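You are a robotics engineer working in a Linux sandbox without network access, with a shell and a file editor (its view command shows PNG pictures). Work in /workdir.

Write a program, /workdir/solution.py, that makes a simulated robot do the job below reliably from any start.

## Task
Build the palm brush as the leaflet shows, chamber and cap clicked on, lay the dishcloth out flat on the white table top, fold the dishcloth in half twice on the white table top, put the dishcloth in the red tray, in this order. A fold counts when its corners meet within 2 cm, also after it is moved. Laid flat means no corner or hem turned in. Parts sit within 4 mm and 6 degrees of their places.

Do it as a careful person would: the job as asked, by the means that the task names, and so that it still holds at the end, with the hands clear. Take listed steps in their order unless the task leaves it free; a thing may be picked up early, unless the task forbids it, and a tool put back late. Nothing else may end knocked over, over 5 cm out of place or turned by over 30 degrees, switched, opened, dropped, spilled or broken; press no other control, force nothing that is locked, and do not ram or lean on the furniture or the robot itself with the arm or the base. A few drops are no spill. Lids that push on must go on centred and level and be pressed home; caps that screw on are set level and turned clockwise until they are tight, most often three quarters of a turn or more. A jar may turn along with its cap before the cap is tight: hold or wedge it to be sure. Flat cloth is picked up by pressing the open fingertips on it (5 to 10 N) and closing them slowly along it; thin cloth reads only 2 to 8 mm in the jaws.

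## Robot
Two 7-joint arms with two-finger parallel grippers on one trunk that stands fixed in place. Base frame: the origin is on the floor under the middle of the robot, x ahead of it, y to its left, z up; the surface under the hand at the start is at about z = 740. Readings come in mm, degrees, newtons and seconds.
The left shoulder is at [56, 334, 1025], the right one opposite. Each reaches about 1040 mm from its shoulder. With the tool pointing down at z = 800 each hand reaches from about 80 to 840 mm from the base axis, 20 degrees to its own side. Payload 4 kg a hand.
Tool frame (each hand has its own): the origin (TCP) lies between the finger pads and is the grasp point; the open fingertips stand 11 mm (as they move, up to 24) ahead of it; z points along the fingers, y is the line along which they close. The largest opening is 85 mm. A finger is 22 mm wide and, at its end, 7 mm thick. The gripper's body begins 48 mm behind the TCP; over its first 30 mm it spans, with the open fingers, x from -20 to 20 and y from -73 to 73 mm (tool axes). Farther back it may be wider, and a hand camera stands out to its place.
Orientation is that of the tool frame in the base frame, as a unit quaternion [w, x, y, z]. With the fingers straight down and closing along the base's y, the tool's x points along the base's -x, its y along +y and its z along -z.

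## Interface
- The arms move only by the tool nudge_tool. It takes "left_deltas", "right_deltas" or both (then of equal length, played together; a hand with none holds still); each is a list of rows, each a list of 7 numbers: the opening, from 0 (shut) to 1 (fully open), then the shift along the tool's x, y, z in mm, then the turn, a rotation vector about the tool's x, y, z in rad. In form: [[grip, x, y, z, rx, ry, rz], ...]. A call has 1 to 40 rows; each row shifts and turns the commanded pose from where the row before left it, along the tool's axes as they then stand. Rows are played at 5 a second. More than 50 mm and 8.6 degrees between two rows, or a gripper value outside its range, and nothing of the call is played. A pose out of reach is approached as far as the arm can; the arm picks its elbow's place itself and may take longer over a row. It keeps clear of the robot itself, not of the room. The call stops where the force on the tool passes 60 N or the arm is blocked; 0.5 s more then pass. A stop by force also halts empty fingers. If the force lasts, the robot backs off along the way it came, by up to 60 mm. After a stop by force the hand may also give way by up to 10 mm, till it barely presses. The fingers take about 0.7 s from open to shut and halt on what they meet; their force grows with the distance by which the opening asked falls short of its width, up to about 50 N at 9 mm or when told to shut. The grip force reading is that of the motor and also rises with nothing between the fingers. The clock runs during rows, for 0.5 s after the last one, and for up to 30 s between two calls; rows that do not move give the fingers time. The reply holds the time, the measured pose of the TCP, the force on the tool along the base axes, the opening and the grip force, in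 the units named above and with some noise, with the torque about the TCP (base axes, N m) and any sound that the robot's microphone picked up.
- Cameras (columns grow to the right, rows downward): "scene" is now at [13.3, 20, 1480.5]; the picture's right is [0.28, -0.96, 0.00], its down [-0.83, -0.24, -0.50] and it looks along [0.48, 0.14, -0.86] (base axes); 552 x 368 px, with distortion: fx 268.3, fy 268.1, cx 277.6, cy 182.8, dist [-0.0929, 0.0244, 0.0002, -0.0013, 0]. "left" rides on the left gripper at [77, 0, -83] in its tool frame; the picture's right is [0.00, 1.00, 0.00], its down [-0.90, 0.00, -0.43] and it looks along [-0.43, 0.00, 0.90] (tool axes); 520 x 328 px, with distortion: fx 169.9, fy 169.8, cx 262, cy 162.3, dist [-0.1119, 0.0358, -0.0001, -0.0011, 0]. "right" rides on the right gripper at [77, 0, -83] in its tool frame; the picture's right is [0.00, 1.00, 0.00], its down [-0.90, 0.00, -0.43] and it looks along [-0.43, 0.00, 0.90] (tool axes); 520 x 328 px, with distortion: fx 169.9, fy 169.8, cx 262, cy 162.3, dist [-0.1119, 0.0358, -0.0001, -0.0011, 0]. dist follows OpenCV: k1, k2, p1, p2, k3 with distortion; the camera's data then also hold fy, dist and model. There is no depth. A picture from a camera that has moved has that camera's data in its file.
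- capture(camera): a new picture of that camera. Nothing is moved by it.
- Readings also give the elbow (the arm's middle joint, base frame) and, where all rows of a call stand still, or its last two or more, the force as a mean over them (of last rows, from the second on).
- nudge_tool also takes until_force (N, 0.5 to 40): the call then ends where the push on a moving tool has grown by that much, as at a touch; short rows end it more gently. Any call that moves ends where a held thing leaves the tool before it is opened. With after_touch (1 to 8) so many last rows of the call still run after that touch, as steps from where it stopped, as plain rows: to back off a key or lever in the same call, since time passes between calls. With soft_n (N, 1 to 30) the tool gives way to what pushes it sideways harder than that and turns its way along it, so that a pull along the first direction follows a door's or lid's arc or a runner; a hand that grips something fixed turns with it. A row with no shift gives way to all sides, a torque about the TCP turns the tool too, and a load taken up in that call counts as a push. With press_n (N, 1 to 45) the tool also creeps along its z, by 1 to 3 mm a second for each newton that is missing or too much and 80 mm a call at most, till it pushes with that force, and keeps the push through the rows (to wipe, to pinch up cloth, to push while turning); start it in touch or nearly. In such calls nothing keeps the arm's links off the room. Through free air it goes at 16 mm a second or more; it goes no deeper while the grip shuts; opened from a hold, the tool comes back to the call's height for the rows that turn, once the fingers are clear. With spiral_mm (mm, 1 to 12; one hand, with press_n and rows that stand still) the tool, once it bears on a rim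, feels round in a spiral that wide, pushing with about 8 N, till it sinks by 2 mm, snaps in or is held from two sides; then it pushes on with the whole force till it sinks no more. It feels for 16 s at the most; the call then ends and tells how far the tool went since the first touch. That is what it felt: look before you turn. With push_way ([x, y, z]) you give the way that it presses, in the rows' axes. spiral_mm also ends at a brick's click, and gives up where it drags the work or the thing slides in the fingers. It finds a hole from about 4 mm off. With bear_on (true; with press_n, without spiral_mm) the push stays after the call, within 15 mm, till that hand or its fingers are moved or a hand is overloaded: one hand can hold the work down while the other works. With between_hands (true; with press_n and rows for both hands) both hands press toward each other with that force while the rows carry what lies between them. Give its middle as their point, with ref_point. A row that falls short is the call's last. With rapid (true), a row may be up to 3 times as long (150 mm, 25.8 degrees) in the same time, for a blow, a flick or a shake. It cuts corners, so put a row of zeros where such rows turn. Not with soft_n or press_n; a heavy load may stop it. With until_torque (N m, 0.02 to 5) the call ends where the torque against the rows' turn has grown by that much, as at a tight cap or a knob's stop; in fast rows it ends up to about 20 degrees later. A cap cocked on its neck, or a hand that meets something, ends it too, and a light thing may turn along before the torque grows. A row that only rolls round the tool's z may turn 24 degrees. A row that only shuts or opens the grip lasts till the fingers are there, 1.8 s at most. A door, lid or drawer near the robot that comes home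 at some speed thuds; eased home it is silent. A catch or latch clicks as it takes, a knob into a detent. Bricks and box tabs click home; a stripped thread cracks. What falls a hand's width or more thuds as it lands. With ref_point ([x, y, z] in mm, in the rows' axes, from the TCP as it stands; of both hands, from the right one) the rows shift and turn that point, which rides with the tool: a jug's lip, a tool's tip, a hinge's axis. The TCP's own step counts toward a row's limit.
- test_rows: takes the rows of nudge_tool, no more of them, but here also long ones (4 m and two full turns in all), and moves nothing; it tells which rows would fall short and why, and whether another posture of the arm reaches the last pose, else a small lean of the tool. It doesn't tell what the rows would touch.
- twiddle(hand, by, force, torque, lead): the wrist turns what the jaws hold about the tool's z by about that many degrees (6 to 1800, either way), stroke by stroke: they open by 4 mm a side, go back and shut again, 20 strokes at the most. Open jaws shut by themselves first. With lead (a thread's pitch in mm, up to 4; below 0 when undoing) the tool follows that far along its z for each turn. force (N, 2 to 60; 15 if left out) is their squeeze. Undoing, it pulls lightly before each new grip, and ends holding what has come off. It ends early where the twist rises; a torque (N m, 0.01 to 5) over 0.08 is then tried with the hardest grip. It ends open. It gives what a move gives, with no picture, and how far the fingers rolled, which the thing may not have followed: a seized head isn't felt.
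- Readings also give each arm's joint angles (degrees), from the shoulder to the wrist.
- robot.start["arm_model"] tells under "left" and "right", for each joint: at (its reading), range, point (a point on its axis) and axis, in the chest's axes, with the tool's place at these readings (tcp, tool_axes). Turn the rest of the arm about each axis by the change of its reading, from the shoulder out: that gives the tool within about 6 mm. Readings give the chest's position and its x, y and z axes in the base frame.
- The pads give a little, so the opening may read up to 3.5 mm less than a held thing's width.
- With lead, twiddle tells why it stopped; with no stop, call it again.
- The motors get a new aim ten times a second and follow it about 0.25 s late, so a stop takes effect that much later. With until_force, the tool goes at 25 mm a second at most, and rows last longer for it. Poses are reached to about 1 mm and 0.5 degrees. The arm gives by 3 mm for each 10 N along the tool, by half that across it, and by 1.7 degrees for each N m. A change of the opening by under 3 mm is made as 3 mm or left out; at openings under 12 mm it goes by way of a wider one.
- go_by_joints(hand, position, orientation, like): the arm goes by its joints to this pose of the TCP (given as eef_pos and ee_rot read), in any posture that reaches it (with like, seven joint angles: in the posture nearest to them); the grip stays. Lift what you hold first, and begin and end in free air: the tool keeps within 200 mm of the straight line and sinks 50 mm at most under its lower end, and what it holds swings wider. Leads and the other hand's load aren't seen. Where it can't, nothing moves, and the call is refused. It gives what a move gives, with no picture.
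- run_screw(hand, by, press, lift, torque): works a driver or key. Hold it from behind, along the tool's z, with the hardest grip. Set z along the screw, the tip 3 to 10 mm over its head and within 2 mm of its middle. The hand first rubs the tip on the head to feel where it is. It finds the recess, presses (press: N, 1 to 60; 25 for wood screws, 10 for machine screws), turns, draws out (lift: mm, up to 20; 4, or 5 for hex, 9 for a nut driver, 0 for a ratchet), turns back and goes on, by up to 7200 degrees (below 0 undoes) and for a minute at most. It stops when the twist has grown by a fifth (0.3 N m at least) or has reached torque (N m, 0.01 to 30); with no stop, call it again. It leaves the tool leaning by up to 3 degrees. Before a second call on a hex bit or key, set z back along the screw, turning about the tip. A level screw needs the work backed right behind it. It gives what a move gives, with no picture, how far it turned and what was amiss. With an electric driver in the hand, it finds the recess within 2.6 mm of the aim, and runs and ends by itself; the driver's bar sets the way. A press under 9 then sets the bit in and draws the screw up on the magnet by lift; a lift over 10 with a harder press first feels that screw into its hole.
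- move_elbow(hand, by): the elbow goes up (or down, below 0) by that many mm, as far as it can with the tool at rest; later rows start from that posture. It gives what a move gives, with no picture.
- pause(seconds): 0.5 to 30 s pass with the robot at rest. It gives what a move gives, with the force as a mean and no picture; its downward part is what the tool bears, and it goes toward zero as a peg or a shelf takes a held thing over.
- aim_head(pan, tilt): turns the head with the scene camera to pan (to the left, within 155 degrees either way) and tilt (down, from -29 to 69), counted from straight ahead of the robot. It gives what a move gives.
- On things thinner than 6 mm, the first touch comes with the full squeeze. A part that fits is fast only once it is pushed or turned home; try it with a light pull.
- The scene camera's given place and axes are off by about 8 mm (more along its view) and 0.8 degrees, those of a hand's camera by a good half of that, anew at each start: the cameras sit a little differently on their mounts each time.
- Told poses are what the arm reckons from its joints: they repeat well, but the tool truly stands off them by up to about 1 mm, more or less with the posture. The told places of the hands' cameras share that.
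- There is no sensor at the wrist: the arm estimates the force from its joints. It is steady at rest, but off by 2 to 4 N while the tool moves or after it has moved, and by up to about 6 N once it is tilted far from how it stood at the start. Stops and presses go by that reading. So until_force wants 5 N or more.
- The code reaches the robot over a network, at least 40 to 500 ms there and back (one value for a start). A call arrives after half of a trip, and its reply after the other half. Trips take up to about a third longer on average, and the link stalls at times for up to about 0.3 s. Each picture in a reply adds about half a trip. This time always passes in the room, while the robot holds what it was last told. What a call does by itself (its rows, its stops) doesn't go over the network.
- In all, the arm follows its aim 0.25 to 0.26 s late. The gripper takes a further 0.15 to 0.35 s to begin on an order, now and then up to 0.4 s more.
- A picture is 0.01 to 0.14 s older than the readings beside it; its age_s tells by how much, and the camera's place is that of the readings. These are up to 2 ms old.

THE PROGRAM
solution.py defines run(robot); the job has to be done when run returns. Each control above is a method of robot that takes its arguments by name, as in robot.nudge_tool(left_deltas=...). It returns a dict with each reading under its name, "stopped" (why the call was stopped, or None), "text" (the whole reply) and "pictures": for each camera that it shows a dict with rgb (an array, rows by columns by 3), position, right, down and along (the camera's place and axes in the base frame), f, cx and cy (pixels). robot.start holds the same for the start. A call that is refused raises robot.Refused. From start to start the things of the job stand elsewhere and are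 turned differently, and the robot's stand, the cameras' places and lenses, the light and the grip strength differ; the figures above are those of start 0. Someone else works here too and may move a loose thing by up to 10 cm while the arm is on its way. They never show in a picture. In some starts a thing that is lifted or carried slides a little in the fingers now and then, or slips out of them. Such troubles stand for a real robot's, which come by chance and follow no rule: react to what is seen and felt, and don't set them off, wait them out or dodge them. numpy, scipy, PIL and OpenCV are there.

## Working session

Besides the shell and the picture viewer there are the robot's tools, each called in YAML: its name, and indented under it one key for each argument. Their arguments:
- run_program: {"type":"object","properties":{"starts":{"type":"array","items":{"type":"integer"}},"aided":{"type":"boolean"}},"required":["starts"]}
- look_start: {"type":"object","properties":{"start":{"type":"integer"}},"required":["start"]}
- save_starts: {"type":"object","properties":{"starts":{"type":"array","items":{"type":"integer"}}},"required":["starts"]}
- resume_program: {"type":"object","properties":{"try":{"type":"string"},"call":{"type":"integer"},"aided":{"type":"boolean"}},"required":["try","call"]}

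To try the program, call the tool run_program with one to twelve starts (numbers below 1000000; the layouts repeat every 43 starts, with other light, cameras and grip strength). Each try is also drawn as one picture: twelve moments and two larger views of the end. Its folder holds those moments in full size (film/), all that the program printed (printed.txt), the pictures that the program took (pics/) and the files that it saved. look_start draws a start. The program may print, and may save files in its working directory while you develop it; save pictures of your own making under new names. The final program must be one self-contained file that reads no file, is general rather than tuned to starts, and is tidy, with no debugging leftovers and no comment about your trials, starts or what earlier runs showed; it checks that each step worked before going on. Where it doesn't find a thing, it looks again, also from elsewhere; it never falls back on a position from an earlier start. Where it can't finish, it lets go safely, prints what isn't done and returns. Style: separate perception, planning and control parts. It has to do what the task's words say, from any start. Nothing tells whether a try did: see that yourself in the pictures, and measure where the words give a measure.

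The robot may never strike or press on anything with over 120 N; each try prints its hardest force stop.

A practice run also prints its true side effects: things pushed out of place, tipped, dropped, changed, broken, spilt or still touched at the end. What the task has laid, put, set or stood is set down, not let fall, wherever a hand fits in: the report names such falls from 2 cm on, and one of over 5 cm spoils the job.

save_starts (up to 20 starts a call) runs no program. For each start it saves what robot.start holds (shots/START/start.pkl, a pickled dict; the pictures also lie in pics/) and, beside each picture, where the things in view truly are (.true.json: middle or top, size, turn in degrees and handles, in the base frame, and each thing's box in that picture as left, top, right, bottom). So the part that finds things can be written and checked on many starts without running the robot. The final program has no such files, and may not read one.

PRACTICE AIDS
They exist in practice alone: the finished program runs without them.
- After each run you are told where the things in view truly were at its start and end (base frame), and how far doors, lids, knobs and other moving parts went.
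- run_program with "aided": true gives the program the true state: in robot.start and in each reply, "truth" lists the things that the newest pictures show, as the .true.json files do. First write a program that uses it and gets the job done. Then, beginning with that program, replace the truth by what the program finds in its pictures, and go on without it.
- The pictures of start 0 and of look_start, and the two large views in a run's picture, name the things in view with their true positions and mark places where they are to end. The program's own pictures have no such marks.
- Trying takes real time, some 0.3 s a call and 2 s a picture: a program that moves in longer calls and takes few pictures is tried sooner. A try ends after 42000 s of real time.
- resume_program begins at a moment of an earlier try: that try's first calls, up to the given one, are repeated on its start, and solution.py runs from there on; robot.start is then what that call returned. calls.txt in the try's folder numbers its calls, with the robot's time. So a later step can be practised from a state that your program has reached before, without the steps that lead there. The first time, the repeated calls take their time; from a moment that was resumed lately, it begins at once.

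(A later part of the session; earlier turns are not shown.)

```bash
cd /workdir && cat f/72_brush.py
```

```text
class BrushBuilder:
    """Stacks the parts in the dish: grid, head, chamber, cap."""

    def __init__(self, arms, lookout):
        self.arms, self.lookout = arms, lookout
        self.columns = np.zeros((0, 3))
        self.place = None  # of the brush
        self.dish = None  # its place when it was last seen open from above
        self.source = None  # where the present part stood on the table
        self.lifted = None  # the part that was last taken up
        self.dropped = None  # the part that last slipped out of the fingers
        self.inverted = False  # whether it would not click since, and so may be upside down
        self.held = None  # the hand that holds a part, and the pose at which it took it

    def build(self):
        for below, part in zip((DISH, DISH, HEAD, CHAMBER), BRUSH[1:]):
            persist(f"fit the {part.name}", lambda: self.fit(part, below), 8, self.let_go)
            report(f"The {part.name} is in place.")
        self.check()

    def check(self):
        """Whether the brush stands in the middle of its dish, after setting it right if need be."""
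        try:
            persist("check the brush", self.centre, 4, self.let_go)
        except Trouble:
            report("Not made sure: that the brush stands in the middle of its dish.")
            return False
        return True

    def fit(self, part, below):
        if self.lifted is part and self.salvage(part):
            return
        self.source = self.survey(part, below)
        if self.lifted is part and self.stand_up(part):
            raise Trouble(f"the {part.name} had fallen over")
        target = at_height(self.place, TABLE_Z + max(part.seat_height, 24))
        hand, take, put = plan_transfer(part, self.source, target, self.columns)
        centre = self.measure(hand, part, self.source, take.yaw, take.width)
        self.pick(hand, part, take.shifted(at_height(centre - self.source[:2], 0.0)))
        self.lifted, snaps = part, self.arms.snaps
        self.arms.rise([hand], 40)
        self.set_down(hand, part, below, put.shifted(-at_height(self.place, 0.0)))
        if part.clicks and self.arms.snaps == snaps:
            hand = self.push_home(part)
        try:
            self.place = self.measure(hand, part, self.seat(part), self.arms.pose(hand).yaw, FULL_OPEN)
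        except Trouble:
            if not part.clicks:  # a click is proof enough
                raise

    def seat(self, part):
        return at_height(self.place, TABLE_Z + part.seat_height)

    def survey(self, part, below):
        """Find the brush, the next part and whatever is in the way; return the part's place."""
        self.place = self.lookout.locate(below, TABLE_Z + below.seat_height)
        source = self.lookout.locate(part, TABLE_Z, avoid=[self.place])
        view = self.lookout.overview()
        known = [(self.place, DISH.diameter / 2, DISH.height),
                 (self.place, below.diameter / 2, below.seat_height + below.height)]
        for other in BRUSH[BRUSH.index(part) + 1:]:
            place = find_part(view, other, avoid=[self.place, source])
            known += [] if place is None else [(place, other.diameter / 2, other.height)]
        self.columns = away_from(find_clutter(view), source, part.diameter / 2 + 22)
        for place, radius, height in known:
            self.columns = away_from(self.columns, place, radius + 15)
        self.columns = np.vstack([self.columns] + [columns_of(place, radius, TABLE_Z + height)
                                                   for place, radius, height in known])
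        return at_height(source, TABLE_Z)

    def look_down(self, hand, part, place, yaw, width, hanging=0.0):
        """A picture from straight above a part whose underside is at this place."""
        tip_z = max(place[2] + part.height + 15, TABLE_Z + 65) + hanging
        pose = plan_view(hand, place[:2], tip_z, yaw, width, Obstacles(self.columns, place[:2]))
        self.arms.fly({hand: pose}, over=max(tip_z, self.columns[:, 2].max() + 15 + hanging))
        return self.arms.look(hand)

    def measure(self, hand, part, place, yaw, width, hanging=0.0):
        """The exact centre of a part whose underside is at about this place."""
        for _ in range(3):
            view = self.look_down(hand, part, place, yaw, width, hanging)
            rough = find_part(view, part, (place[:2] - 25, place[:2] + 25), place[2])
            centre = fit_circle(view, part, place[:2] if rough is None else rough, place[2])
            if centre is None:
                break
            if norm(centre - view.position[:2]) < 14:
                return centre
            place = at_height(centre, place[2])
        raise Trouble(f"the {part.name} is not where it was seen")

    def pick(self, hand, part, take):
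        arms = self.arms
        arms.fly({hand: take.raised(38)}, over=arms.pose(hand).tip[2])
        arms.move({hand: take}, step=5.0, within=2.5, until_force=12)
        arms.settle({hand: take})
        self.held = hand, take.spread(part.diameter)
        arms.move({hand: self.held[1].opened(part.diameter - 9)})
        arms.set_width([hand], part.diameter - 9)
        if abs(arms.width(hand) - part.diameter + 0.6) > 2.5:
            raise Trouble(f"the fingers missed the {part.name}")

    def set_down(self, hand, part, below, offset):
        """Set the held part on the one below; offset is the pose for that, less the brush's place."""
        arms, width = self.arms, part.diameter - 9
        self.place = self.measure(hand, below, self.seat(below), offset.yaw, width, hanging=part.grip_height)
        if below is DISH:
            self.dish = self.place
        if not arms.holds(hand):
            raise Trouble(f"the {part.name} slipped out of the fingers")
        put = offset.shifted(at_height(self.place, 0.0)).spread(part.diameter).opened(width)
        arms.fly({hand: put.raised(30)}, over=put.tip[2] + 30)
        arms.settle({hand: put.raised(19 if part is CAP else 15)})
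        arms.press_down(hand, 7, 12)
        short = arms.pose(hand).tcp[2] - put.tcp[2]
        if short > 5.5:
            arms.rise([hand], 25)
            raise Trouble(f"the {part.name} {'did not go in' if arms.holds(hand) else 'slipped onto the brush'}")
        arms.set_width([hand], part.diameter + 10)
        self.held = None
        arms.rise([hand], 35)

    def push_home(self, part):
        """Push on the part's top with the fingertips until it clicks; return the hand that did it."""
        arms = self.arms
        top = self.seat(part) + [0, 0, part.height]
        hand, push = plan_push(top, 26.0 if part is CHAMBER else 6.0, self.columns)
        if norm(arms.pose(hand).tip - top) > 100:
            arms.park()
        snaps = arms.snaps
        for aside in (0, 5, -5):
            pose = push.shifted(at_height(toward(push.yaw) * aside, 0.0))
            arms.fly({hand: pose.raised(20)}, over=top[2] + 15)
            arms.settle({hand: pose.raised(6)})
            arms.push_until_snap(hand)
            arms.rise([hand], 20)
            if arms.snaps > snaps:
                return hand
        self.inverted = self.dropped is part
        raise Trouble(f"the {part.name} did not click")

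    def centre(self):
        """Pushing can drag the brush sideways in its dish: slide it back to the middle."""
        arms, seat = self.arms, self.seat(CHAMBER)
        hand, take, _ = plan_transfer(CHAMBER, seat, seat, self.columns)
        if norm(arms.pose(hand).tip - seat) > 220:
            arms.park()
        pose = plan_view(hand, self.place, BRUSH_TOP_Z + 70, take.yaw, FULL_OPEN, Obstacles(self.columns, self.place))
        arms.fly({hand: pose}, BRUSH_TOP_Z + 20)
        view = arms.look(hand)
        brush, dish = (fit_circle(view, part, self.place, TABLE_Z + part.seat_height) for part in (CHAMBER, DISH))
        if dish is None and brush is not None and norm(brush - self.dish) < 7:
            dish = self.dish  # in the shade its white rim hardly shows beside the chamber
        if brush is None or dish is None:
            self.place = self.lookout.locate(CAP, TABLE_Z + CAP.seat_height)
            raise Trouble("the brush is not where it was seen")
        self.place = dish
        if norm(dish - brush) > 1.8:
            self.pick(hand, CHAMBER, take.shifted(at_height(brush - seat[:2], 0.0)))
            arms.settle({hand: arms.pose(hand).shifted(at_height(dish - brush, 1.0))})
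            self.held = None
            arms.set_width([hand], take.width)
            arms.rise([hand], 50)
            raise Trouble(f"the brush stood {norm(dish - brush):.1f} mm off the middle")

    # Recovering

    def salvage(self, part):
        """Deal with a part that may have been left on the brush; return whether it now sits in its place."""
        hand, seat = nearer_hand(self.place), self.seat(part)
        self.arms.park()
        view = self.look_down(hand, part, seat, parked(hand).yaw, FULL_OPEN, hanging=20.0)
        rough = find_part(view, part, (self.place - 25, self.place + 25), seat[2])
        if rough is None:
            return False
        if part is GRID:
            self.tamp()
            return True
        centre = fit_circle(view, part, rough, seat[2])
        self.take_off(part, at_height((rough + self.place) / 2 if centre is None else centre, seat[2] + 2))
        return False

    def tamp(self):
        """No finger fits in beside the grid, so press on it all round until it lies on the dish's floor."""
        arms = self.arms
        hand, push = plan_push(self.seat(GRID) + [0, 0, GRID.height], 0.0, self.columns)
        for angle in (0, 120, 240, 60, 180, 300):
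            pose = push.shifted(at_height(toward(angle) * 13, 0.0))
            arms.fly({hand: pose.raised(32)}, over=arms.pose(hand).tip[2])
            arms.press_down(hand, 15, 16)
            short = arms.pose(hand).tip[2] - pose.tip[2]
            arms.move({hand: pose.raised(40)}, step=15.0)
            if short < 3:
                return
        raise Trouble("the drain grid sits askew in the dish")

    def take_off(self, part, place):
        """Lift a part off the brush and stand it where it came from."""
        hand, take, put = plan_transfer(part, place, self.source, self.columns)
        self.arms.park([other for other in HANDS if other != hand])
        self.arms.fly({hand: take.raised(60)})
        self.pick(hand, part, take)
        self.held = hand, put.spread(part.diameter)
        self.arms.rise([hand], 45)
        self.let_go()

    def stand_up(self, part):
        """If the part has fallen over, pass it from hand to hand to stand it on an end; return whether it had."""
        hand = nearer_hand(self.source)
        view = self.look_down(hand, part, self.source + [0, 0, 50], parked(hand).yaw, FULL_OPEN)
        fallen, self.inverted = find_fallen(view, part, self.source[:2], self.inverted), False
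        if fallen:
            on_table, meeting = plan_righting(part, fallen, self.columns)
            giver, taker = on_table
            self.arms.park([taker])
            self.pick(giver, part, on_table[giver])
            self.hand_over(meeting)
            self.held = taker, on_table[taker].spread(part.diameter)
            self.arms.park([giver])
            self.let_go()
        return fallen is not None

    def hand_over(self, meeting):
        arms, (giver, taker) = self.arms, meeting

        def way_apart(hand):
            """This hand backs off, then both stand upright."""
            poses = {each: pose.opened(meeting[taker if each == hand else giver].width)
                     for each, pose in meeting.items()}
            return [{**poses, hand: poses[hand].shifted(-70 * poses[hand].axes[:, 2])},
                    {each: Pose.at_tip(pose.tip + [0, SIDE[each] * 130, 0], pose.yaw, width=pose.width)
                     for each, pose in poses.items()}]
        facing, upright = way_apart(taker)
        arms.fly(upright)
        arms.travel(facing)
        arms.settle(meeting, step=10.0)
        arms.set_width([taker], meeting[giver].width)
        arms.set_width([giver], meeting[taker].width)
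        arms.move(*way_apart(giver), step=20.0, turn=8.0)

    def let_go(self):
        """Put a part that is still held back where it was taken, and open the hand."""
        if self.held:
            (hand, take), self.held = self.held, None
            if self.arms.holds(hand):
                self.arms.fly({hand: take.raised(20).opened(self.arms.asked_width[hand])},
                              over=self.arms.pose(hand).tip[2])
                self.arms.press_down(hand, 7, 12)
            else:
                self.dropped = self.lifted
            self.arms.set_width([hand], min(take.width + 16, FULL_OPEN))
            self.arms.rise([hand], 40)
```

```bash
cd /workdir && cat f/60_control.py f/62_fingers.py
```

```text
# ======================================================================================
# Control
# ======================================================================================

class Arms:
    """Moves the two hands along straight lines and keeps the latest readings."""

    def __init__(self, robot):
        self.robot = robot
        self.reading = dict(robot.start)
        self.asked_width = {hand: min(self.width(hand), FULL_OPEN) for hand in HANDS}
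        self.mount_error = {camera: np.zeros(6) for camera in (*HANDS, "scene")}
        self.calls = self.snaps = 0

    def call(self, control, **arguments):
        try:
            reply = getattr(self.robot, control)(**arguments)
        except self.robot.Refused as refusal:
            raise Trouble(f"the robot refused: {refusal}") from refusal
        self.reading.update(reply)
        self.calls += 1
        self.snaps += sum(line.startswith("heard") and ("snap" in line or "click" in line)
                          for line in reply["text"].splitlines())
        return reply

    # Readings

    def width(self, hand):
        return self.reading[hand + "_grip_width"]

    def squeeze(self, hand):
        return self.reading[hand + "_grasp_force"]

    def force(self, hand):
        return np.array(self.reading[hand + "_wrist_force"], float)

    def joints(self, hand):
        return np.array(self.reading[hand + "_joint angles"], float)

    def pose(self, hand):
        axes = tool_axes(self.reading, hand)
        lean = unit(-axes[:2, 2]) * math.degrees(math.acos(min(1.0, -axes[2, 2])))
        upright = turning([*left_of(lean), 0]).T @ axes
        tcp, yaw = np.array(self.reading[hand + "_eef_pos"], float), heading(upright[:2, 1]) - 90
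        missing = 180 - self.joints(hand)[[4, 6]].sum() - wrist_turn(hand, tcp, yaw)
        return Pose(tcp, yaw + SIDE[hand] * 360 * round(missing / 360), lean, self.asked_width[hand])

    def look(self, camera):
        reply = self.call("capture", camera=camera)
        tool = None if camera == "scene" else self.pose(camera).opened(self.width(camera))
        return View(reply["pictures"][camera], self.mount_error[camera], tool)

    # Moves

    @staticmethod
    def _row(before, after):
        shift = before.axes.T @ (after.tcp - before.tcp)
        turn = Rotation.from_matrix(before.axes.T @ after.axes).as_rotvec()
        return [float(x) for x in (np.clip(after.width / FULL_OPEN, 0, 1), *shift, *turn)]

    def _steps(self, way, step, turn):
        """Cut a way, a list of {hand: pose}, into the poses of single rows."""
        now = {hand: self.pose(hand) for hand in HANDS if any(hand in stop for stop in way)}
        steps = [now]
        for stop in way:
            goal = {**now, **stop}
            count = 1
            for hand in now:
                a, b = now[hand], goal[hand]
                angle = math.hypot(b.yaw - a.yaw, norm(b.lean - a.lean))
                count = max(count, math.ceil(norm(b.tcp - a.tcp) / step), math.ceil(angle / turn))
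            steps += [{hand: now[hand].blend(goal[hand], (i + 1) / count) for hand in now}
                      for i in range(count)]
            now = goal
        return steps

    def _rows(self, steps):
        return {hand + "_deltas": [self._row(a[hand], b[hand]) for a, b in zip(steps, steps[1:])]
                for hand in steps[0]}

    def _play(self, steps, **options):
        """Play the steps; return the reason if they were cut short."""
        for first in range(0, len(steps) - 1, 40):
            part = steps[first:first + 41]
            self.call("nudge_tool", **self._rows(part), **options)
            self.asked_width.update({hand: pose.width for hand, pose in part[-1].items()})
            if self.reading["stopped"]:
                return self.reading["stopped"]
            if "out of reach" in self.reading["text"]:
                return "out of reach"
        return None

    def _distance(self, hand, pose):
        """How far the hand is from a pose; a degree counts like a millimetre."""
        turn = Rotation.from_matrix(tool_axes(self.reading, hand).T @ pose.axes).magnitude()
        return norm(pose.tcp - self.reading[hand + "_eef_pos"]) + math.degrees(turn)

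    def move(self, *way, step=30.0, turn=6.0, within=8.0, **options):
        """Go through the stops of a way. Raise Trouble if the hands do not arrive."""
        steps = self._steps(way, step, turn)
        reason = self._play(steps, **options)
        for _ in range(3):
            if reason and "left the tool" in reason:
                gaps = [sum(self._distance(hand, pose) + abs(pose.width - self.width(hand))
                            for hand, pose in stop.items()) for stop in steps[:-1]]
                steps = self._steps(steps[int(np.argmin(gaps)) + 1:], step, turn)
                reason = self._play(steps, **options)
        if reason and any(self._distance(hand, pose) > within for hand, pose in steps[-1].items()):
            raise Trouble(f"a move ended early ({reason})")

    def travel(self, *way):
        """Move quickly through free air."""
        self.move(*way, step=46.0, turn=8.0)

    def settle(self, goal, step=15.0):
        """Move, then take out what error is left."""
        self.move(goal, step=step)
        if any(norm(self.pose(hand).tcp - pose.tcp) > 0.6 for hand, pose in goal.items()):
            self.move(goal)

    def fly(self, goal, over=CRUISE_Z):
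        """Go up until the fingertips are at height over, across, and down to the goal.

        Hands that would come close on the way go across farther apart.
        """
        def high(poses, apart=0):
            return {hand: reaching(hand, pose.tip_at(max(pose.tip[2], over)).shifted([0, SIDE[hand] * apart, 0]))
                    for hand, pose in poses.items()}
        now = {hand: self.pose(hand) for hand in goal}
        way = [high(now), high(goal)]
        if len(goal) == 2 and min(map(gap_between, self._steps(way, 46.0, 16.0))) < 20:
            way[1:1] = high(now, 60), high(goal, 60)
        self.travel(*way, goal)

    def rise(self, hands, by):
        self.move({hand: reaching(hand, self.pose(hand).raised(by)) for hand in hands}, step=15.0)

    def park(self, hands=HANDS):
        """Take the empty hands out to the sides, in their usual postures."""
        def astray(hand):
            return self._distance(hand, parked(hand)) > 10
        goal = {hand: parked(hand) for hand in hands if astray(hand) and not self.wound(hand)}
        if goal:
            with suppress(Trouble):
                self.fly(goal)
        for hand in hands:
            if astray(hand) or self.wound(hand):
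                self.unwind(hand, parked(hand))
        self.raise_elbows(30)

    def wound(self, hand):
        """Whether the wrist has passed over to its other bend, or the arm is much twisted."""
        _, _, upper_arm, _, forearm, wrist, _ = self.joints(hand)
        return wrist < 0 or abs(forearm) > 100 or abs(upper_arm) > 85

    def unwind(self, hand, goal):
        """Go up, then by the joints to the goal, in the usual posture."""
        with suppress(Trouble):
            self.rise([hand], max(CRUISE_Z + 50 - self.pose(hand).tip[2], 0))
        joints = [-SIDE[hand] * heading(goal.tcp[:2] - SHOULDER[hand][:2]), 20, 0, 90, 0, 70,
                  180 - wrist_turn(hand, goal.tcp, goal.yaw)]
        x, y, z, w = Rotation.from_matrix(goal.axes).as_quat()
        self.call("go_by_joints", hand=hand, position=goal.tcp.tolist(), orientation=[w, x, y, z], like=joints)

    def elbow_swing(self, hand):
        """The angle by which the elbow has swung aside from above the line from shoulder to wrist."""
        line = unit(self.pose(hand).wrist - SHOULDER[hand])
        elbow, up = (unit(np.cross(line, way)) for way in (self.reading[hand + "_elbow"] - SHOULDER[hand], [0, 0, 1]))
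        return math.degrees(math.acos(np.clip(elbow @ up, -1, 1)))

    def raise_elbows(self, beyond):
        for hand in HANDS:
            if self.elbow_swing(hand) > beyond:
                with suppress(Trouble):
                    self.call("move_elbow", hand=hand, by=300)

    # Fingers and forces

    def holds(self, hand):
        return self.asked_width[hand] < self.width(hand) - 0.8 and self.squeeze(hand) > 5

    def set_width(self, hands, width):
        self.move({hand: self.pose(hand).opened(width) for hand in hands})

    def press(self, hands, force, widths, shifts=None):
        """Push along the fingers with this force while they go through these openings.

        With shifts, each hand slides that far over the table from the fourth row on.
        """
        rows = {}
        for hand in hands:
            step = self.pose(hand).axes.T @ at_height(shifts[hand], 0.0) / (len(widths) - 3) if shifts else np.zeros(3)
            rows[hand + "_deltas"] = [[float(width) / FULL_OPEN, *(step * (row >= 3)).tolist(), 0, 0, 0]
                                      for row, width in enumerate(widths)]
        self.call("nudge_tool", **rows, press_n=force)
        self.asked_width.update({hand: float(widths[-1]) for hand in hands})

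    def press_along(self, way, force):
        """Push along the fingers with this force, then follow a way that starts where the hands are."""
        steps = [way[0]] * 7 + way
        self.call("nudge_tool", **self._rows(steps), press_n=force)

    def press_down(self, hand, force, rows, shift=(0, 0)):
        """Push straight down, however the hand leans, while shifting it a little."""
        axes = self.pose(hand).axes
        step = axes.T @ at_height(shift, 0.0) / 3
        grip = self.asked_width[hand] / FULL_OPEN
        deltas = [[grip, *(step * (row < 3)).tolist(), 0, 0, 0] for row in range(rows)]
        self.call("nudge_tool", **{hand + "_deltas": deltas}, press_n=force, push_way=(-axes[2]).tolist())

    def push_until_snap(self, hand):
        """Push down harder and harder, making up for the arm's outward give, then ease off."""
        give = unit(self.pose(hand).tcp[:2] - SHOULDER[hand][:2]) * 0.13
        snaps, pushed = self.snaps, 0.0
        for force in (8, 18, 27, 36, 45):
            if self.snaps == snaps:
                self.press_down(hand, force, 7, -give * (force - pushed))
                pushed = force
        if self.snaps == snaps and not self.reading["stopped"]:
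            self.move({hand: self.pose(hand).raised(-3)}, step=1.0)
        self.move({hand: self.pose(hand).shifted(at_height(give * pushed, 0.3 * pushed + 2))}, step=4.0)
class ClothHands:
    """What the fingers can do with cloth."""

    def __init__(self, arms):
        self.arms = arms

    def shut(self, hands):
        """Shut the fingers, anew where they stalled with little force."""
        arms = self.arms
        arms.set_width(hands, 0)
        for _ in range(2):
            weak = [hand for hand in hands if arms.squeeze(hand) < 25]
            if weak:
                arms.move({hand: arms.pose(hand).opened(arms.width(hand) + 3.2) for hand in weak})
                arms.set_width(weak, 0)

    def pinch(self, poses, force):
        """Press the open fingertips on the cloth and draw them together along it."""
        arms, width = self.arms, max(pose.width for pose in poses.values())
        arms.move(poses, step=12.0, within=25.0)
        arms.press(poses, force, [width] * 4 + [*np.arange(width - 7, 8.2, -7), 5])
        self.shut(list(poses))

    def take_by_faces(self, hold):
        """From beside the overhang, put a finger under each of its corners and close on them."""
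        above, beside, under = hold.entering()
        self.arms.move(beside, step=15.0)
        self.arms.move(under, step=8.0)
        self.arms.move(*hold.closing())
        self.shut(HANDS)
        if len(self.holding()) < 2:
            self.arms.move(*hold.closing()[::-1], under, beside, above, step=12.0)
            raise Trouble("a hand missed the cloth's end")

    def put_down(self, hold, way):
        """Let go of the end that was held by its faces, and take the hands away."""
        opened, *away = hold.leaving(way)
        self.arms.move(hold.poses(*way[0][2:], 12), opened)
        self.arms.set_width(HANDS, 24)
        self.arms.move(*away, step=8.0)
        self.arms.travel(hold.poses(200, 135, way[-1][-1], 24, 50))
        self.arms.park()

    def holding(self):
        return [hand for hand in HANDS if self.arms.asked_width[hand] == 0 and self.arms.width(hand) >= 0.7]

    def check(self):
        if len(self.holding()) < 2:
            raise Trouble("a hand holds too little of the cloth")

    def tension(self, line):
        return float((self.arms.force("right") - self.arms.force("left"))[:2] @ toward(line)) / 2

    def stretch(self, lay):
        """Part the hands until the cloth between them is taut; return the lay with that span."""
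        slack = self.tension(lay.hold.line)
        while lay.hold.span < WIDE_HOLD.span:
            span = min(lay.hold.span + (8 if lay.hold.span > 225 else 14), WIDE_HOLD.span)
            wider = replace(lay, hold=replace(lay.hold, span=span))
            self.arms.move(*wider.stops(lay.stroke.down[:1]), within=20.0)
            if self.tension(lay.hold.line) - slack > 3.5:
                self.arms.move(*lay.stops(lay.stroke.down[:1]))
                break
            lay = wider
        return lay

    def carry(self, hold, lay):
        """Lift the cloth and bring it to the start of the lay."""
        way = lay.way_from(hold)
        self.arms.move(way[0], step=20.0)
        self.check()
        self.arms.move(*way[1:], step=25.0)
        self.check()

    def lay_down(self, lay):
        self.arms.move(*lay.stops(lay.stroke.down[1:]), step=15.0)

    def leave(self, lay):
        self.arms.set_width(HANDS, lay.stroke.opening)
        self.arms.move(*lay.stops(lay.stroke.away, lay.stroke.opening), step=12.0)

    def stroke_out(self, outward, length, pull=0.0):
        """Open the fingers on the table: the outer ones draw the corners flat, the inner ones follow by only pull."""
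        widths = [0, 0, 0, *np.linspace(8, length, 10)]
        self.arms.press(outward, 7, widths, {hand: way * (length / 2 + pull) for hand, way in outward.items()})
        self.arms.rise(outward, 40)

    def unpinch(self, outward):
        self.stroke_out(outward, CORNER_BITE + CORNER_FLAP - 2)

    def trail(self, hand, poses):
        """Lift the cloth with one hand, lay it down along these poses and let go."""
        arms = self.arms
        with suppress(Trouble):
            arms.rise([hand], poses[1].tip[2] - arms.pose(hand).tip[2])
        if arms.wound(hand):
            arms.unwind(hand, poses[0])
        arms.move(*({hand: pose} for pose in poses), step=20.0)
        self.unpinch({hand: unit(poses[-1].tip[:2] - poses[0].tip[:2])})

    def smooth(self, poses, outward, stroke):
        self.arms.fly({hand: pose.raised(40) for hand, pose in poses.items()}, over=865)
        self.arms.move(poses, step=12.0, within=25.0)
        self.arms.press(poses, 8, [0] * 3)
        self.stroke_out({hand: outward[hand] for hand in poses}, stroke.length, stroke.pull)

    def drag(self, way):
        """Press on the cloth at the first stop and slide it along the table through the others."""
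        arms = self.arms
        arms.fly({hand: reaching(hand, pose.tip_at(TABLE_Z + 75)) for hand, pose in way[0].items()}, over=865)
        arms.move(way[0], step=12.0, within=40.0)
        arms.press_along(way, 9)
        arms.rise(way[0], 80)
```

```bash
cd /workdir && cat f/74_cloth.py f/80_run.py f/00_head.py
```

```text
class ClothFolder:
    """Spreads the dishcloth, folds it twice and lays it in the tray."""

    def __init__(self, arms, lookout, brush):
        self.arms, self.lookout, self.brush, self.hands = arms, lookout, brush, ClothHands(arms)
        tray = lookout.search(find_tray, "tray")
        self.bench = Bench(persist("measure the table", self.measure_table, 3, arms.park), tray, brush)
        self.expected = None  # where the cloth should be
        self.lengths = None  # of the folded cloth's left and right sides
        self.folds = 0
        self.turns = 0  # quarter turns since the last fold
        self.draws = 0  # since the cloth was last lifted
        self.smoothed = self.squared = False  # likewise
        self.hangs = 0  # by anything but two open corners
        self.flaws = 0  # how often smoothing has not made it flat
        self.misses = 0  # of a hand that was to hang it
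        self.setbacks = 0  # how often the present step has gone wrong

    def work(self):
        persist("slide the dishcloth", lambda: self.slide(self.locate()), 3, self.recover)
        self.finish()

    def finish(self):
        for _ in range(40):
            self.setbacks = 0
            if persist("go on with the dishcloth", self.advance, 5, self.recover):
                return
        raise Trouble("the dishcloth does not come to lie as it should")

    def advance(self):
        """Look at the cloth and do the step that it calls for; return whether it lies folded in the tray."""
        cloth = self.survey()
        step = self.next_step(cloth)
        if step:
            step(cloth)
        return step is None

    def next_step(self, cloth):
        frame, depths = cloth.frame(90), self.bench.tray.depths(cloth.outline)
        if np.mean(depths > 0) > 0.1:
            if self.folds == 2 and depths.min() > -4 and frame.fits((118, 180), (118, 180), 30):
                return None if self.smoothed else self.neaten
            return self.fetch
        if not self.smoothed and frame.fits((272, 312), (272, 312), 24) and cloth.area > 0.93 * CLOTH_SIDE ** 2:
            return self.smooth
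        if frame.fits((281, 308), (281, 308), 14.5) and cloth.area > 0.955 * CLOTH_SIDE ** 2:
            return self.fold_once if self.squared else self.square
        hidden = 45 if cloth.outline[:, 0].min() < self.bench.table.front + 6 else 0
        if self.folds == 1 and frame.fits((132, 165), (280 - hidden, 315), 25):
            return self.fold_again
        if self.folds == 2 and frame.fits((118, 180), (118 - hidden, 180), 30):
            return self.turn if self.turns < 2 else self.put_in_tray
        return self.spread

    # Looking

    def measure_table(self):
        rough = self.lookout.search(find_table, "table")
        self.arms.fly(survey_poses(np.array([rough.front + 70, rough.right + 140]), 900))
        table = refine_table([self.arms.look(hand) for hand in HANDS], rough)
        if table is None:
            raise Trouble("its edges are not to be seen")
        return table

    def update_tray(self):
        """Look for the tray without moving; return whether it stands where it stood."""
        old = self.bench.tray
        tray = find_tray(*map(self.arms.look, HANDS)) or find_tray(self.arms.look("scene"))
        if tray is None:
            raise Trouble("the tray is not to be seen")
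        if norm(tray.centre - old.centre) < 10 and abs(wrap(tray.yaw - old.yaw, 90)) < 6:
            return True
        self.bench = Bench(self.bench.table, tray, self.brush)
        return False

    def locate(self):
        return self.lookout.search(lambda view: find_cloth([view], self.bench.table, 3.0), "dishcloth")

    def survey(self):
        """Look at the cloth with both hands' cameras."""
        centre = self.locate().centre if self.expected is None else self.expected
        self.expected = None
        if any(map(self.arms.wound, HANDS)):
            self.arms.park()
        for z in (872, 900, 950):
            self.arms.fly(survey_poses(centre, z), over=872)
            self.arms.raise_elbows(22)
            cloth = find_cloth([self.arms.look(hand) for hand in HANDS], self.bench.table)
            if cloth and cloth.whole:
                self.expected = cloth.centre
                return cloth
            centre = (cloth or self.locate()).centre
        raise Trouble("the cloth is not wholly in view")

    def approach(self, poses, cloth):
        """Bring the open fingers down to the cloth and make sure that it still lies as it was seen."""
        self.arms.fly({hand: pose.raised(45) for hand, pose in poses.items()}, over=865)
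        self.arms.move({hand: pose.raised(12) for hand, pose in poses.items()}, step=12.0)
        self.confirm(cloth)

    def confirm(self, cloth):
        now = find_cloth([self.arms.look(hand) for hand in HANDS], self.bench.table)
        if now is None or cloth.likeness(now) < 0.3:
            raise Trouble("the cloth has been moved")

    # Spreading

    def slide(self, cloth):
        goal = plan_slide(cloth, self.bench)
        self.arms.fly({"left": parked("left")})
        pose = Pose.at_tip(at_height(cloth.centre, TABLE_Z + 14), -90, width=40.0)
        self.hands.drag(sliding({"right": reaching("right", pose)}, [goal - cloth.centre]))
        self.expected = goal + [40, 0]

    def spread(self, cloth):
        """Hang the cloth by two open corners. Where it has none, draw some out, or else hang it by what sticks out."""
        self.folds = 0
        plans = plans_for_spreading(cloth, self.bench, 1 + self.setbacks, clean=True)
        if not plans:
            drawing = plan_drawing(cloth, self.bench) if self.draws < 2 else None
            if drawing:
                return self.draw_apart(cloth, *drawing)
            plans = plans_for_spreading(cloth, self.bench, 1 if self.smoothed else 1 + self.hangs % 3, clean=False)
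            self.hangs += 1
        if not plans:
            return self.slide(cloth) if self.hangs % 2 else self.fetch(cloth)
        self.flaws += self.smoothed
        return self.turn_over(*plans[-1]) if self.smoothed and self.flaws % 2 == 0 else self.hang(*plans[-1])

    def fetch(self, cloth):
        """Lift a cloth that lies badly, on the tray or in a tight heap, and draw it out on the free table."""
        if not self.update_tray():
            return
        pose = plan_fetch(cloth, self.bench)
        self.arms.park(["left"])
        self.arms.fly({"right": pose.raised(50)})
        self.hands.pinch({"right": pose}, 8)
        self.let_go(trail=True)

    def draw_apart(self, cloth, way, shift):
        self.draws += 1
        self.hands.drag(way)
        self.expected = cloth.centre + shift * 2 / 3

    def hang(self, pinches, hold, stroke=SPREADING):
        """Take the cloth up with both hands, let it hang and lay it out; return whether both hands got it."""
        arms, hands = self.arms, self.hands
        lay = plan_lay(hold, stroke, self.bench)
        arms.fly({hand: pose.raised(50) for hand, pose in pinches.items()}, over=865)
        hands.pinch(pinches, 9)
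        if len(hands.holding()) < 2:
            report("dishcloth: a hand missed it")
            self.misses += 1
            self.let_go(trail=self.misses % 3 == 0)
            return False
        arms.move({hand: reaching(hand, pose.spread(0).raised(110)) for hand, pose in pinches.items()}, step=20.0)
        hands.carry(replace(hold, middle=(hold.middle + lay.centre) / 2), lay)
        lay = hands.stretch(lay)
        hands.lay_down(lay)
        hands.unpinch({hand: unit(lay.hold.forward + toward(lay.hold.line) * SIDE[hand]) for hand in HANDS})
        self.draws, self.smoothed, self.squared = 0, False, False
        self.expected = lay.centre
        return True

    def turn_over(self, pinches, hold):
        """Lay the cloth on its other face, where a corner that stays folded under can be stroked open."""
        if self.hang(pinches, hold, TURNING_OVER):
            self.smooth_corners(self.survey().frame(90), NEAR if hold.way > 0 else FAR, DOG_EAR)

    def smooth(self, cloth):
        """Stroke the corners of the spread cloth flat."""
        self.smoothed = True
        for corners in (FAR, NEAR):
            self.smooth_corners(cloth.frame(90), corners, ONE_LAYER)

    def square(self, cloth):
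        self.squared, way = True, plan_squaring(cloth.frame(90), self.bench)
        if way:
            self.hands.drag(way)

    def smooth_corners(self, frame, corners, stroke):
        ways = {hand: frame.outward(index) for hand, index in corners.items()}
        poses = {hand: plan_smoothing(hand, frame.corners[index], ways[hand], stroke, self.bench)
                 for hand, index in corners.items()}
        poses = {hand: pose for hand, pose in poses.items() if pose}
        if poses:
            self.hands.smooth(poses, ways, stroke)

    # Folding

    def fold_once(self, cloth):
        """Take the flat cloth by the middles of two opposite hems, so that it hangs doubled, and lay it down."""
        hands, hold = self.hands, hold_across(cloth.frame(90))
        pinches, lay = hold.pinches(TABLE_Z + 8, 0, 40.0), plan_lay(hold, FIRST_FOLD, self.bench)
        self.approach(pinches, cloth)
        hands.pinch(pinches, 8)
        hands.check()
        self.folds, self.expected = 1, lay.centre
        hands.carry(hold, lay)
        hands.lay_down(lay)
        hands.leave(lay)

    def take_near_end(self, cloth):
        """Take the folded cloth's near end if it lies ready, and return how it lay; else slide it that way."""
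        frame, front = cloth.frame(90), self.bench.table.front
        if cloth.outline[:, 0].min() > front + 6 or self.lengths is None:
            self.lengths = frame.sides[[1, 3]]
        folded = Folded.seen(frame, self.lengths, front)
        slide = folded.slide(self.bench.lane)
        if slide:
            starts, ends = slide
            way = plan_presses(starts, ends, self.bench)
            if way and self.setbacks % 2 == 0:
                self.expected = cloth.centre + (ends - starts).mean(axis=0)
                self.hands.drag(way)
            else:
                self.reposition(frame, 0)
            return None
        self.arms.raise_elbows(8)
        self.arms.fly(folded.hold().entering()[0], over=865)
        self.confirm(cloth)
        self.hands.take_by_faces(folded.hold())
        return folded

    def fold_again(self, cloth):
        """Turn the near end of the doubled cloth over onto the far one."""
        folded = self.take_near_end(cloth)
        if folded:
            hold, target = folded.hold(), folded.fold_target()
            self.folds, self.turns, self.expected = 2, 0, target.ahead(-60).middle
            self.arms.move(*hold.flipping(target)[:3], step=15.0, turn=8.0)
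            self.hands.check()
            target = target.shifted(cloth.shift_at(folded.far[1] + [-22, 18], self.arms.look("right")))
            *arc, down = hold.flipping(target)[3:]
            self.arms.move(*arc, step=15.0, turn=8.0)
            self.arms.move(down, step=8.0)
            self.hands.put_down(target, ON_TABLE)

    def turn(self, cloth):
        """Turn the folded cloth by a quarter, to bring its corners toward the robot."""
        self.reposition(cloth.frame(90), -90)
        self.turns += 1

    def reposition(self, frame, turn):
        self.expected = np.array([self.bench.table.front + 85 + frame.sides.max() / 2, self.bench.lane])
        self.hands.drag(plan_turning(frame, self.expected, turn))

    def put_in_tray(self, cloth):
        """Take the folded cloth by its open end, which keeps its corners together, and lay it in the tray."""
        folded, arms = self.take_near_end(cloth), self.arms
        if folded:
            hold, length = replace(folded.hold(), span=folded.hold().span - SLACK), folded.hanging_length()
            arms.move(*hold.lifting(length), step=15.0, turn=8.0)
            self.hands.check()
            start, target = self.bring_to_tray(hold.ahead(80), length)
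            self.expected, self.smoothed = target.middle, False
            arms.move(*start.landing(target), step=10.0, turn=8.0)
            self.hands.put_down(target.ahead(LANDED), IN_TRAY)

    def neaten(self, cloth):
        """Stroke down the corners, which the grip has bent up."""
        self.smoothed = True
        self.arms.fly({"right": parked("right")})
        self.smooth_corners(cloth.frame(90), {"left": FAR["left"]}, ALL_LAYERS)

    def bring_to_tray(self, hold, length):
        """Carry the hanging cloth up to the tray, wherever it stands now; return the holds before it and over it."""
        for _ in range(4):
            target = hold.over(self.bench.tray)
            start = target.before_edge(self.bench.table.front)
            self.arms.move(*hold.carrying(start, length), step=20.0)
            self.hands.check()
            if self.update_tray():
                return start, target
            hold = start
        raise Trouble("the tray does not stay in its place")

    # Recovering

    def recover(self):
        self.setbacks += 1
        persist("let go of the dishcloth", self.let_go, 3, lambda: self.arms.rise(HANDS, 30))

    def let_go(self, trail=False):
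        """Open the hands. If one has lifted the cloth, or is told to trail it, it first draws it out on the table."""
        arms = self.arms
        high = [hand for hand in self.hands.holding() if trail or arms.pose(hand).tip[2] > TABLE_Z + 60][-1:]
        free = [hand for hand in HANDS if hand not in high]
        with suppress(Trouble):
            arms.set_width(free, 35)
            arms.rise(free, 40)
        for hand in high:
            self.expected, self.folds, self.draws = self.bench.middle, 0, 0
            arms.park(free)
            self.hands.trail(hand, plan_trail(hand, self.bench))
STEPS = ("build the palm brush", "lay the dishcloth flat", "fold it twice", "put it in the tray")


def run(robot):
    arms, built, folder = Arms(robot), False, None
    try:
        lookout = Lookout(arms)
        for hand in HANDS:
            persist(f"calibrate the {hand} camera", lambda: lookout.calibrate(hand), 3, arms.park)
        builder = BrushBuilder(arms, lookout)
        builder.build()
        built = True
        folder = ClothFolder(arms, lookout, builder.place)
        folder.work()
        if builder.check():
            report("The job is done.")
    except Trouble as trouble:
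        done = built + (folder.folds if folder else 0)
        report(f"Giving up: {trouble}. Not done: {', '.join(STEPS[done:])}.")
    with suppress(Trouble):
        arms.park()
"""Build the palm brush, lay the dishcloth flat, fold it twice and put it in the tray.

The file has five parts: geometry, perception (pictures to measurements), planning
(measurements to poses), control (poses to robot calls) and the job that joins them.
Lengths are in mm, angles in degrees, forces in N; places are in the base frame.
"""
import itertools
import math
from contextlib import suppress
from dataclasses import dataclass, field, replace
from functools import cached_property

import cv2
import numpy as np
from scipy.ndimage import gaussian_filter1d
from scipy.optimize import least_squares
from scipy.spatial import cKDTree
from scipy.spatial.transform import Rotation

HANDS = ("left", "right")
SIDE = {"left": 1, "right": -1}
SHOULDER = {"left": np.array([60.0, 330.0, 1025.0]), "right": np.array([60.0, -330.0, 1025.0])}
WRIST_TO_TCP = 309.5
WRIST_RANGE = (264.0, 722.0)  # usable distances from shoulder to wrist
CAMERA_ON_TOOL = np.array([77.0, 0.0, -83.0])
FULL_OPEN = 85.0
CRUISE_Z = 890.0  # fingertips at this height pass over everything on the table
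TABLE_Z = 740.0
WORK_AREA = ((260.0, -520.0), (840.0, 520.0))

TRAY_SIZE = (210.0, 200.0)
TRAY_RIM_Z = TABLE_Z + 28
TRAY_FLOOR_Z = TABLE_Z + 4
CLOTH_SIDE = 296.0
STRIPE_PITCH = CLOTH_SIDE / 6
STRIPE_WIDTH = STRIPE_PITCH / 4
LEAFLET_FOOT = 700.0  # leaflets may stand anywhere beyond this x
LEAFLET_SLOPE = 0.5  # how far a leaflet leans back for each mm of its height


class Trouble(Exception):
    """A step did not go as planned."""
```

```bash
cd /workdir && cat f/20_view.py && cat tools/lib.py && cat mk && ls d tools
```

```text
# ======================================================================================
# Perception
# ======================================================================================

class View:
    """A picture with the place of its camera; tool is the pose of the hand that carries it."""

    def __init__(self, picture, mount_error, tool=None):
        self.rgb = np.asarray(picture["rgb"], np.float32)
        self.focal = np.array([picture["f"], picture.get("fy", picture["f"])], float)
        self.centre = np.array([picture["cx"], picture["cy"]], float)
        self.distortion = np.array(picture.get("dist", np.zeros(5)), float)
        self.told_position = np.array(picture["position"], float)
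        told = np.array([picture["right"], picture["down"], picture["along"]], float).T
        self.told_axes = Rotation.from_matrix(told).as_matrix()
        self.correct(mount_error)
        self.last_row = self._gripper_rows(tool)
        self.tints = self._tints()

    def _gripper_rows(self, tool):
        """For each column, the row where the gripper may begin."""
        rows, columns = self.rgb.shape[:2]
        if tool is None:
            return np.full(columns, rows - 2.0)
        half, tip = tool.width / 2, finger_reach(tool.width) + 5
        outline = np.array([[22, -100, -50], [15, -half - 16, tip], [15, half + 16, tip], [22, 100, -50],
                            [15, 5 - half, tip], [15, half - 5, tip], [22, 0, -38]])
        u, v = self.project(tool.tcp + outline @ tool.axes.T).T
        last = np.interp(np.arange(columns), u[:4], v[:4], left=rows, right=rows)
        last[int(u[4]):int(u[5])] = v[6]
        return np.minimum(last, rows - 2.0)

    def _tints(self):
        """Per pixel: red and blue against green, and lightness; logarithms, 0 on the table."""
        red, green, blue = np.moveaxis(np.log(cv2.GaussianBlur(self.rgb, (0, 0), 0.7) + 4), -1, 0)
        tints = np.dstack([red - green, blue - green, green])
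        pixels = self.project(at_height(grid_of(*WORK_AREA, 12.0), TABLE_Z))
        table = self.sample(pixels, tints)[self.shows(pixels)]
        table = table[np.abs(table[:, :2]).max(axis=1) < 0.22]
        if len(table) < 10:
            return tints - [0, 0, np.percentile(green, 90)]
        return tints - np.median(table[table[:, 2] >= np.median(table[:, 2])], axis=0)

    def correct(self, mount_error):
        """Apply the camera's error on its mount: a shift and a turn, in its own axes."""
        self.position = self.told_position + self.told_axes @ mount_error[:3]
        self.axes = self.told_axes @ turning(mount_error[3:])

    def project(self, points):
        """Pixels (column, row) of points; far outside the picture for those out of view."""
        local = (np.asarray(points, float) - self.position) @ self.axes
        depth = np.maximum(local[..., 2], 1e-3)
        x, y = np.clip(local[..., 0] / depth, -4, 4), np.clip(local[..., 1] / depth, -4, 4)
        k1, k2, p1, p2, k3 = self.distortion
        r2 = x * x + y * y
        gain = 1 + r2 * (k1 + r2 * (k2 + r2 * k3))
        bent = np.stack([x * gain + 2 * p1 * x * y + p2 * (r2 + 2 * x * x),
                         y * gain + 2 * p2 * x * y + p1 * (r2 + 2 * y * y)], axis=-1)
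        return bent * self.focal + self.centre

    def on_plane(self, pixels, z):
        """Where the rays through these pixels meet the level plane at height z."""
        bent = (np.asarray(pixels, float).reshape(-1, 1, 2) - self.centre) / self.focal
        stop = (cv2.TERM_CRITERIA_COUNT, 25, 0)
        flat = cv2.undistortPointsIter(bent, np.eye(3), self.distortion, None, None, stop)
        rays = at_height(flat[:, 0], 1.0) @ self.axes.T
        return self.position[:2] + rays[:, :2] * ((z - self.position[2]) / rays[:, 2:])

    def sample(self, pixels, image=None):
        pixels = np.asarray(pixels, np.float32)
        return cv2.remap(self.rgb if image is None else image, pixels[..., 0], pixels[..., 1],
                         cv2.INTER_LINEAR, borderMode=cv2.BORDER_REPLICATE)

    def shows(self, pixels):
        """Which pixels lie in the picture and clear of the gripper."""
        u, v = pixels[..., 0], pixels[..., 1]
        column = np.clip(u, 0, len(self.last_row) - 1).astype(int)
        return (u > 1) & (u < len(self.last_row) - 2) & (v > 1) & (v < self.last_row[column])


class TopView:
    """A picture redrawn as a map of the level plane at height z."""

    def __init__(self, view, z, low, high, cell):
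        self.cell = cell
        self.places = grid_of(low, high, cell)
        pixels = view.project(at_height(self.places, z))
        self.seen = view.shows(pixels)
        self.tints = view.sample(pixels, view.tints)
        self.red, self.blue, self.light = np.moveaxis(self.tints, -1, 0)

    def place(self, cells):
        """Places of cells given in OpenCV's order."""
        return self.places[0, 0] + np.asarray(cells, float)[..., ::-1] * self.cell

    def read(self, values, places):
        """The values of a map at these places."""
        rows, columns = np.moveaxis((places - self.places[0, 0]) / self.cell, -1, 0).astype(np.float32)
        return cv2.remap(values.astype(np.float32), columns, rows, cv2.INTER_LINEAR)

    def ring_mean(self, values, inner, outer):
        """For each cell, the mean of the values from inner to outer mm around it."""
        count = int(outer / self.cell) + 1
        radii = np.linalg.norm(grid_of([-count] * 2, [count + 1] * 2, 1), axis=-1) * self.cell
        ring = ((radii >= inner) & (radii <= outer)).astype(np.float32)
        seen = self.seen.astype(np.float32)
        weight = np.maximum(cv2.filter2D(seen, -1, ring), 0.7 * ring.sum())
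        return cv2.filter2D(values.astype(np.float32) * seen, -1, ring) / weight

    def patches(self, mask):
        """The connected patches of a mask, largest first."""
        count, labels, stats, _ = cv2.connectedComponentsWithStats(mask.astype(np.uint8))
        order = 1 + np.argsort(-stats[1:, cv2.CC_STAT_AREA])
        return [labels == label for label in order[:8]]

    def outline(self, patch):
        """The outer edge of a patch, anticlockwise, a point each millimetre."""
        fine = cv2.resize(cv2.GaussianBlur(patch.astype(np.float32), (0, 0), 0.8), None, fx=3, fy=3) > 0.45
        contours = cv2.findContours(fine.astype(np.uint8), cv2.RETR_EXTERNAL, cv2.CHAIN_APPROX_NONE)[0]
        points = gaussian_filter1d(self.place((max(contours, key=len)[:, 0] - 1) / 3), 3, axis=0, mode="wrap")
        if cv2.contourArea(points.astype(np.float32), oriented=True) < 0:
            points = points[::-1]
        run = np.cumsum(np.linalg.norm(points - np.roll(points, 1, axis=0), axis=1))
        return np.stack([np.interp(np.arange(run[-1]), run, axis, period=run[-1]) for axis in points.T], axis=1)

    def shape(self, operation, mask, size):
        """Open, close, grow or shrink a mask with a disc of this diameter."""
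        cells = 2 * int(size / self.cell / 2) + 1
        disc = cv2.getStructuringElement(cv2.MORPH_ELLIPSE, (cells, cells))
        return cv2.morphologyEx(mask.astype(np.uint8), operation, disc).astype(bool)


def ramp(values, low, high):
    """0 at low, 1 at high, and level beyond them."""
    return np.clip((values - low) / (high - low), 0, 1)


def find_edges(view, image, points, outward, reach):
    """Along outward through each point: the pixel where the image falls most, and by how much."""
    offsets = np.linspace(-reach, reach, 49)
    pixels = view.project(points[:, None] + offsets[None, :, None] * outward[:, None])
    profiles = cv2.GaussianBlur(view.sample(pixels, image.astype(np.float32)), (9, 1), 1.5)
    falls = profiles[:, :-2] - profiles[:, 2:]
    peaks = np.maximum(falls - 0.6 * falls.max(axis=1, keepdims=True), 0)
    peaks *= np.abs(np.arange(47) - falls.argmax(axis=1)[:, None]) < 12
    steps = (peaks * offsets[1:-1]).sum(axis=1) / np.maximum(peaks.sum(axis=1), 1e-9)
    contrast = np.where(peaks > 0, falls, 0).sum(axis=1) * view.shows(pixels).all(axis=1) / 2
    return view.project(points + steps[:, None] * outward), contrast
import glob,pickle,sys,numpy as np,cv2,math
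exec('\n'.join(open(f).read() for f in sorted(glob.glob('/workdir/f/*.py'))))
class _T: pass
def load(f,err=None):
    d=pickle.load(open(f,'rb')); c=d['cam']; t=None
    if err is None: err=d.get('err',np.zeros(6))
    if c!='scene':
        t=_T(); t.tcp=np.array(d['read'][c+'_eef_pos']); t.axes=tool_axes(d['read'],c); t.width=d['read'][c+'_grip_width']
    v=View(d['pic'],err,t); v.truth=d['truth']; v.cam=c; v.file=f; v.read=d['read']; v.tool=t; return v
np.set_printoptions(precision=2,suppress=True,linewidth=150)
def G(p): return sorted(glob.glob('/workdir/runs/'+p))
def sheet(ims,cols,scale=1,out='/workdir/v/a.png'):
    h=max(i.shape[0] for i in ims); w=max(i.shape[1] for i in ims); rows=-(-len(ims)//cols)
    S=np.zeros((rows*h,cols*w,3),np.uint8)
    for k,i in enumerate(ims):
        i=np.clip(i,0,255).astype(np.uint8)
        if i.ndim==2: i=np.dstack([i]*3)
        S[k//cols*h:k//cols*h+i.shape[0],k%cols*w:k%cols*w+i.shape[1]]=i
    cv2.imwrite(out,cv2.resize(S[:,:,::-1],None,fx=scale,fy=scale,interpolation=cv2.INTER_AREA if scale<1 else cv2.INTER_CUBIC))
def crop(v,P,r,z=3):
    u=v.project(np.array(P,float)); im=cv2.getRectSubPix(v.rgb,(2*r,2*r),(float(u[0]),float(u[1]))); return cv2.resize(im,None,fx=z,fy=z,interpolation=cv2.INTER_CUBIC)
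def surveys(d):
    """pairs of consecutive left/right views with the cloth, of a run folder"""
    out=[]
    for f in sorted(glob.glob(d+'/v*_left.pkl')):
        n=int(f[-12:-9]); g=f[:-12]+'%03d_right.pkl'%(n+1)
        import os
        if os.path.exists(g): out.append((f,g))
    return out
def cloth_picture(pair,r=200,cell=1.25,draw=None,c=None):
    vs=[load(f) for f in pair]; t=vs[1].truth['dishcloth']; c=np.array(t['centre'][:2]) if c is None else c
    g=grid_of(c-r,c+r,cell)[::-1,::-1]; acc=0; ws=0
    for v in vs:
        px=v.project(at_height(g,741.)); w=v.shows(px)*np.exp(-np.linalg.norm(g-v.position[:2],axis=-1)/15)+1e-30
        acc=acc+v.sample(px)*w[...,None]; ws=ws+w
    im=np.ascontiguousarray(np.clip(acc/ws[...,None],0,255).astype(np.uint8))
    P=lambda p:(int(round((c[1]+r-p[1])/cell-1)),int(round((c[0]+r-p[0])/cell-1)))
    for k,p in enumerate(t['own_corners']):
        cv2.circle(im,P(p),2,(255,0,0),-1); cv2.putText(im,str(k),(P(p)[0]+4,P(p)[1]),0,.4,(255,0,0))
    cv2.putText(im,pair[0].split('/')[-2]+' '+pair[0][-13:-9]+' %.2f'%t['lies_open'],(3,12),0,.4,(0,0,0))
    if draw: draw(im,P,vs)
    return im
def outline_draw(im,P,vs):
    c=find_cloth(vs,Table(215,-640))
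    if c is None: return
    for p in c.outline[::4]: cv2.circle(im,P(p),0,(255,255,0),-1)
    for k in c.extremes():
        cv2.line(im,P(k.place),P(k.place+k.outward*(5+25*k.quality)),(0,255,0),1)
    for m,w,(a,b) in corner_pairs(c)[:1]: cv2.line(im,P(a.place),P(b.place),(255,0,255),1)
def frame_draw(im,P,vs):
    c=find_cloth(vs,Table(215,-640))
    if c is None: return
    for p in c.outline[::5]: cv2.circle(im,P(p),0,(255,255,0),-1)
    for k in c.frame(90).corners: cv2.circle(im,P(k),1,(0,255,0),-1)
def pair(d,n): return (f'/workdir/runs/{d}/v{n-1:03d}_left.pkl',f'/workdir/runs/{d}/v{n:03d}_right.pkl')
#!/bin/bash
cd /workdir
python - "$@" <<'P'
import sys,glob
s='\n\n'.join(open(f).read().rstrip('\n')+'\n' for f in sorted(glob.glob('f/*.py')))
if len(sys.argv)>1: s+='\n\n'+open('d/common.py').read()+''.join('\n'+open('d/'+n+'.py').read() for n in sys.argv[1:])
open('solution.py','w').write(s); compile(s,'solution.py','exec')
P
d:
brush.py
cl.py
cloth.py
common.py
eg.py
fl.py
flat.py
flipx.py
full.py
fv.py
ib.py
inj.py
ir.py
ld.py
mf.py
pat.py
post.py
probe.py
rb.py
rf.py
stat.py
survey.py
t1.py
t2.py
t3.py
t4.py
t5.py
t6.py
tl.py
v.py

tools:
armcheck.py
cl1.py
cl2.py
close.py
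cq.py
cz.py
dr.py
ed.py
eg.py
f1.py
f2.py
f3.py
hv.py
kin.py
kinds.py
lg
lib.py
m.py
montage.py
pk
plancheck.py
rl.py
sh.py
sl.py
sm
sv.py
truth.py
```

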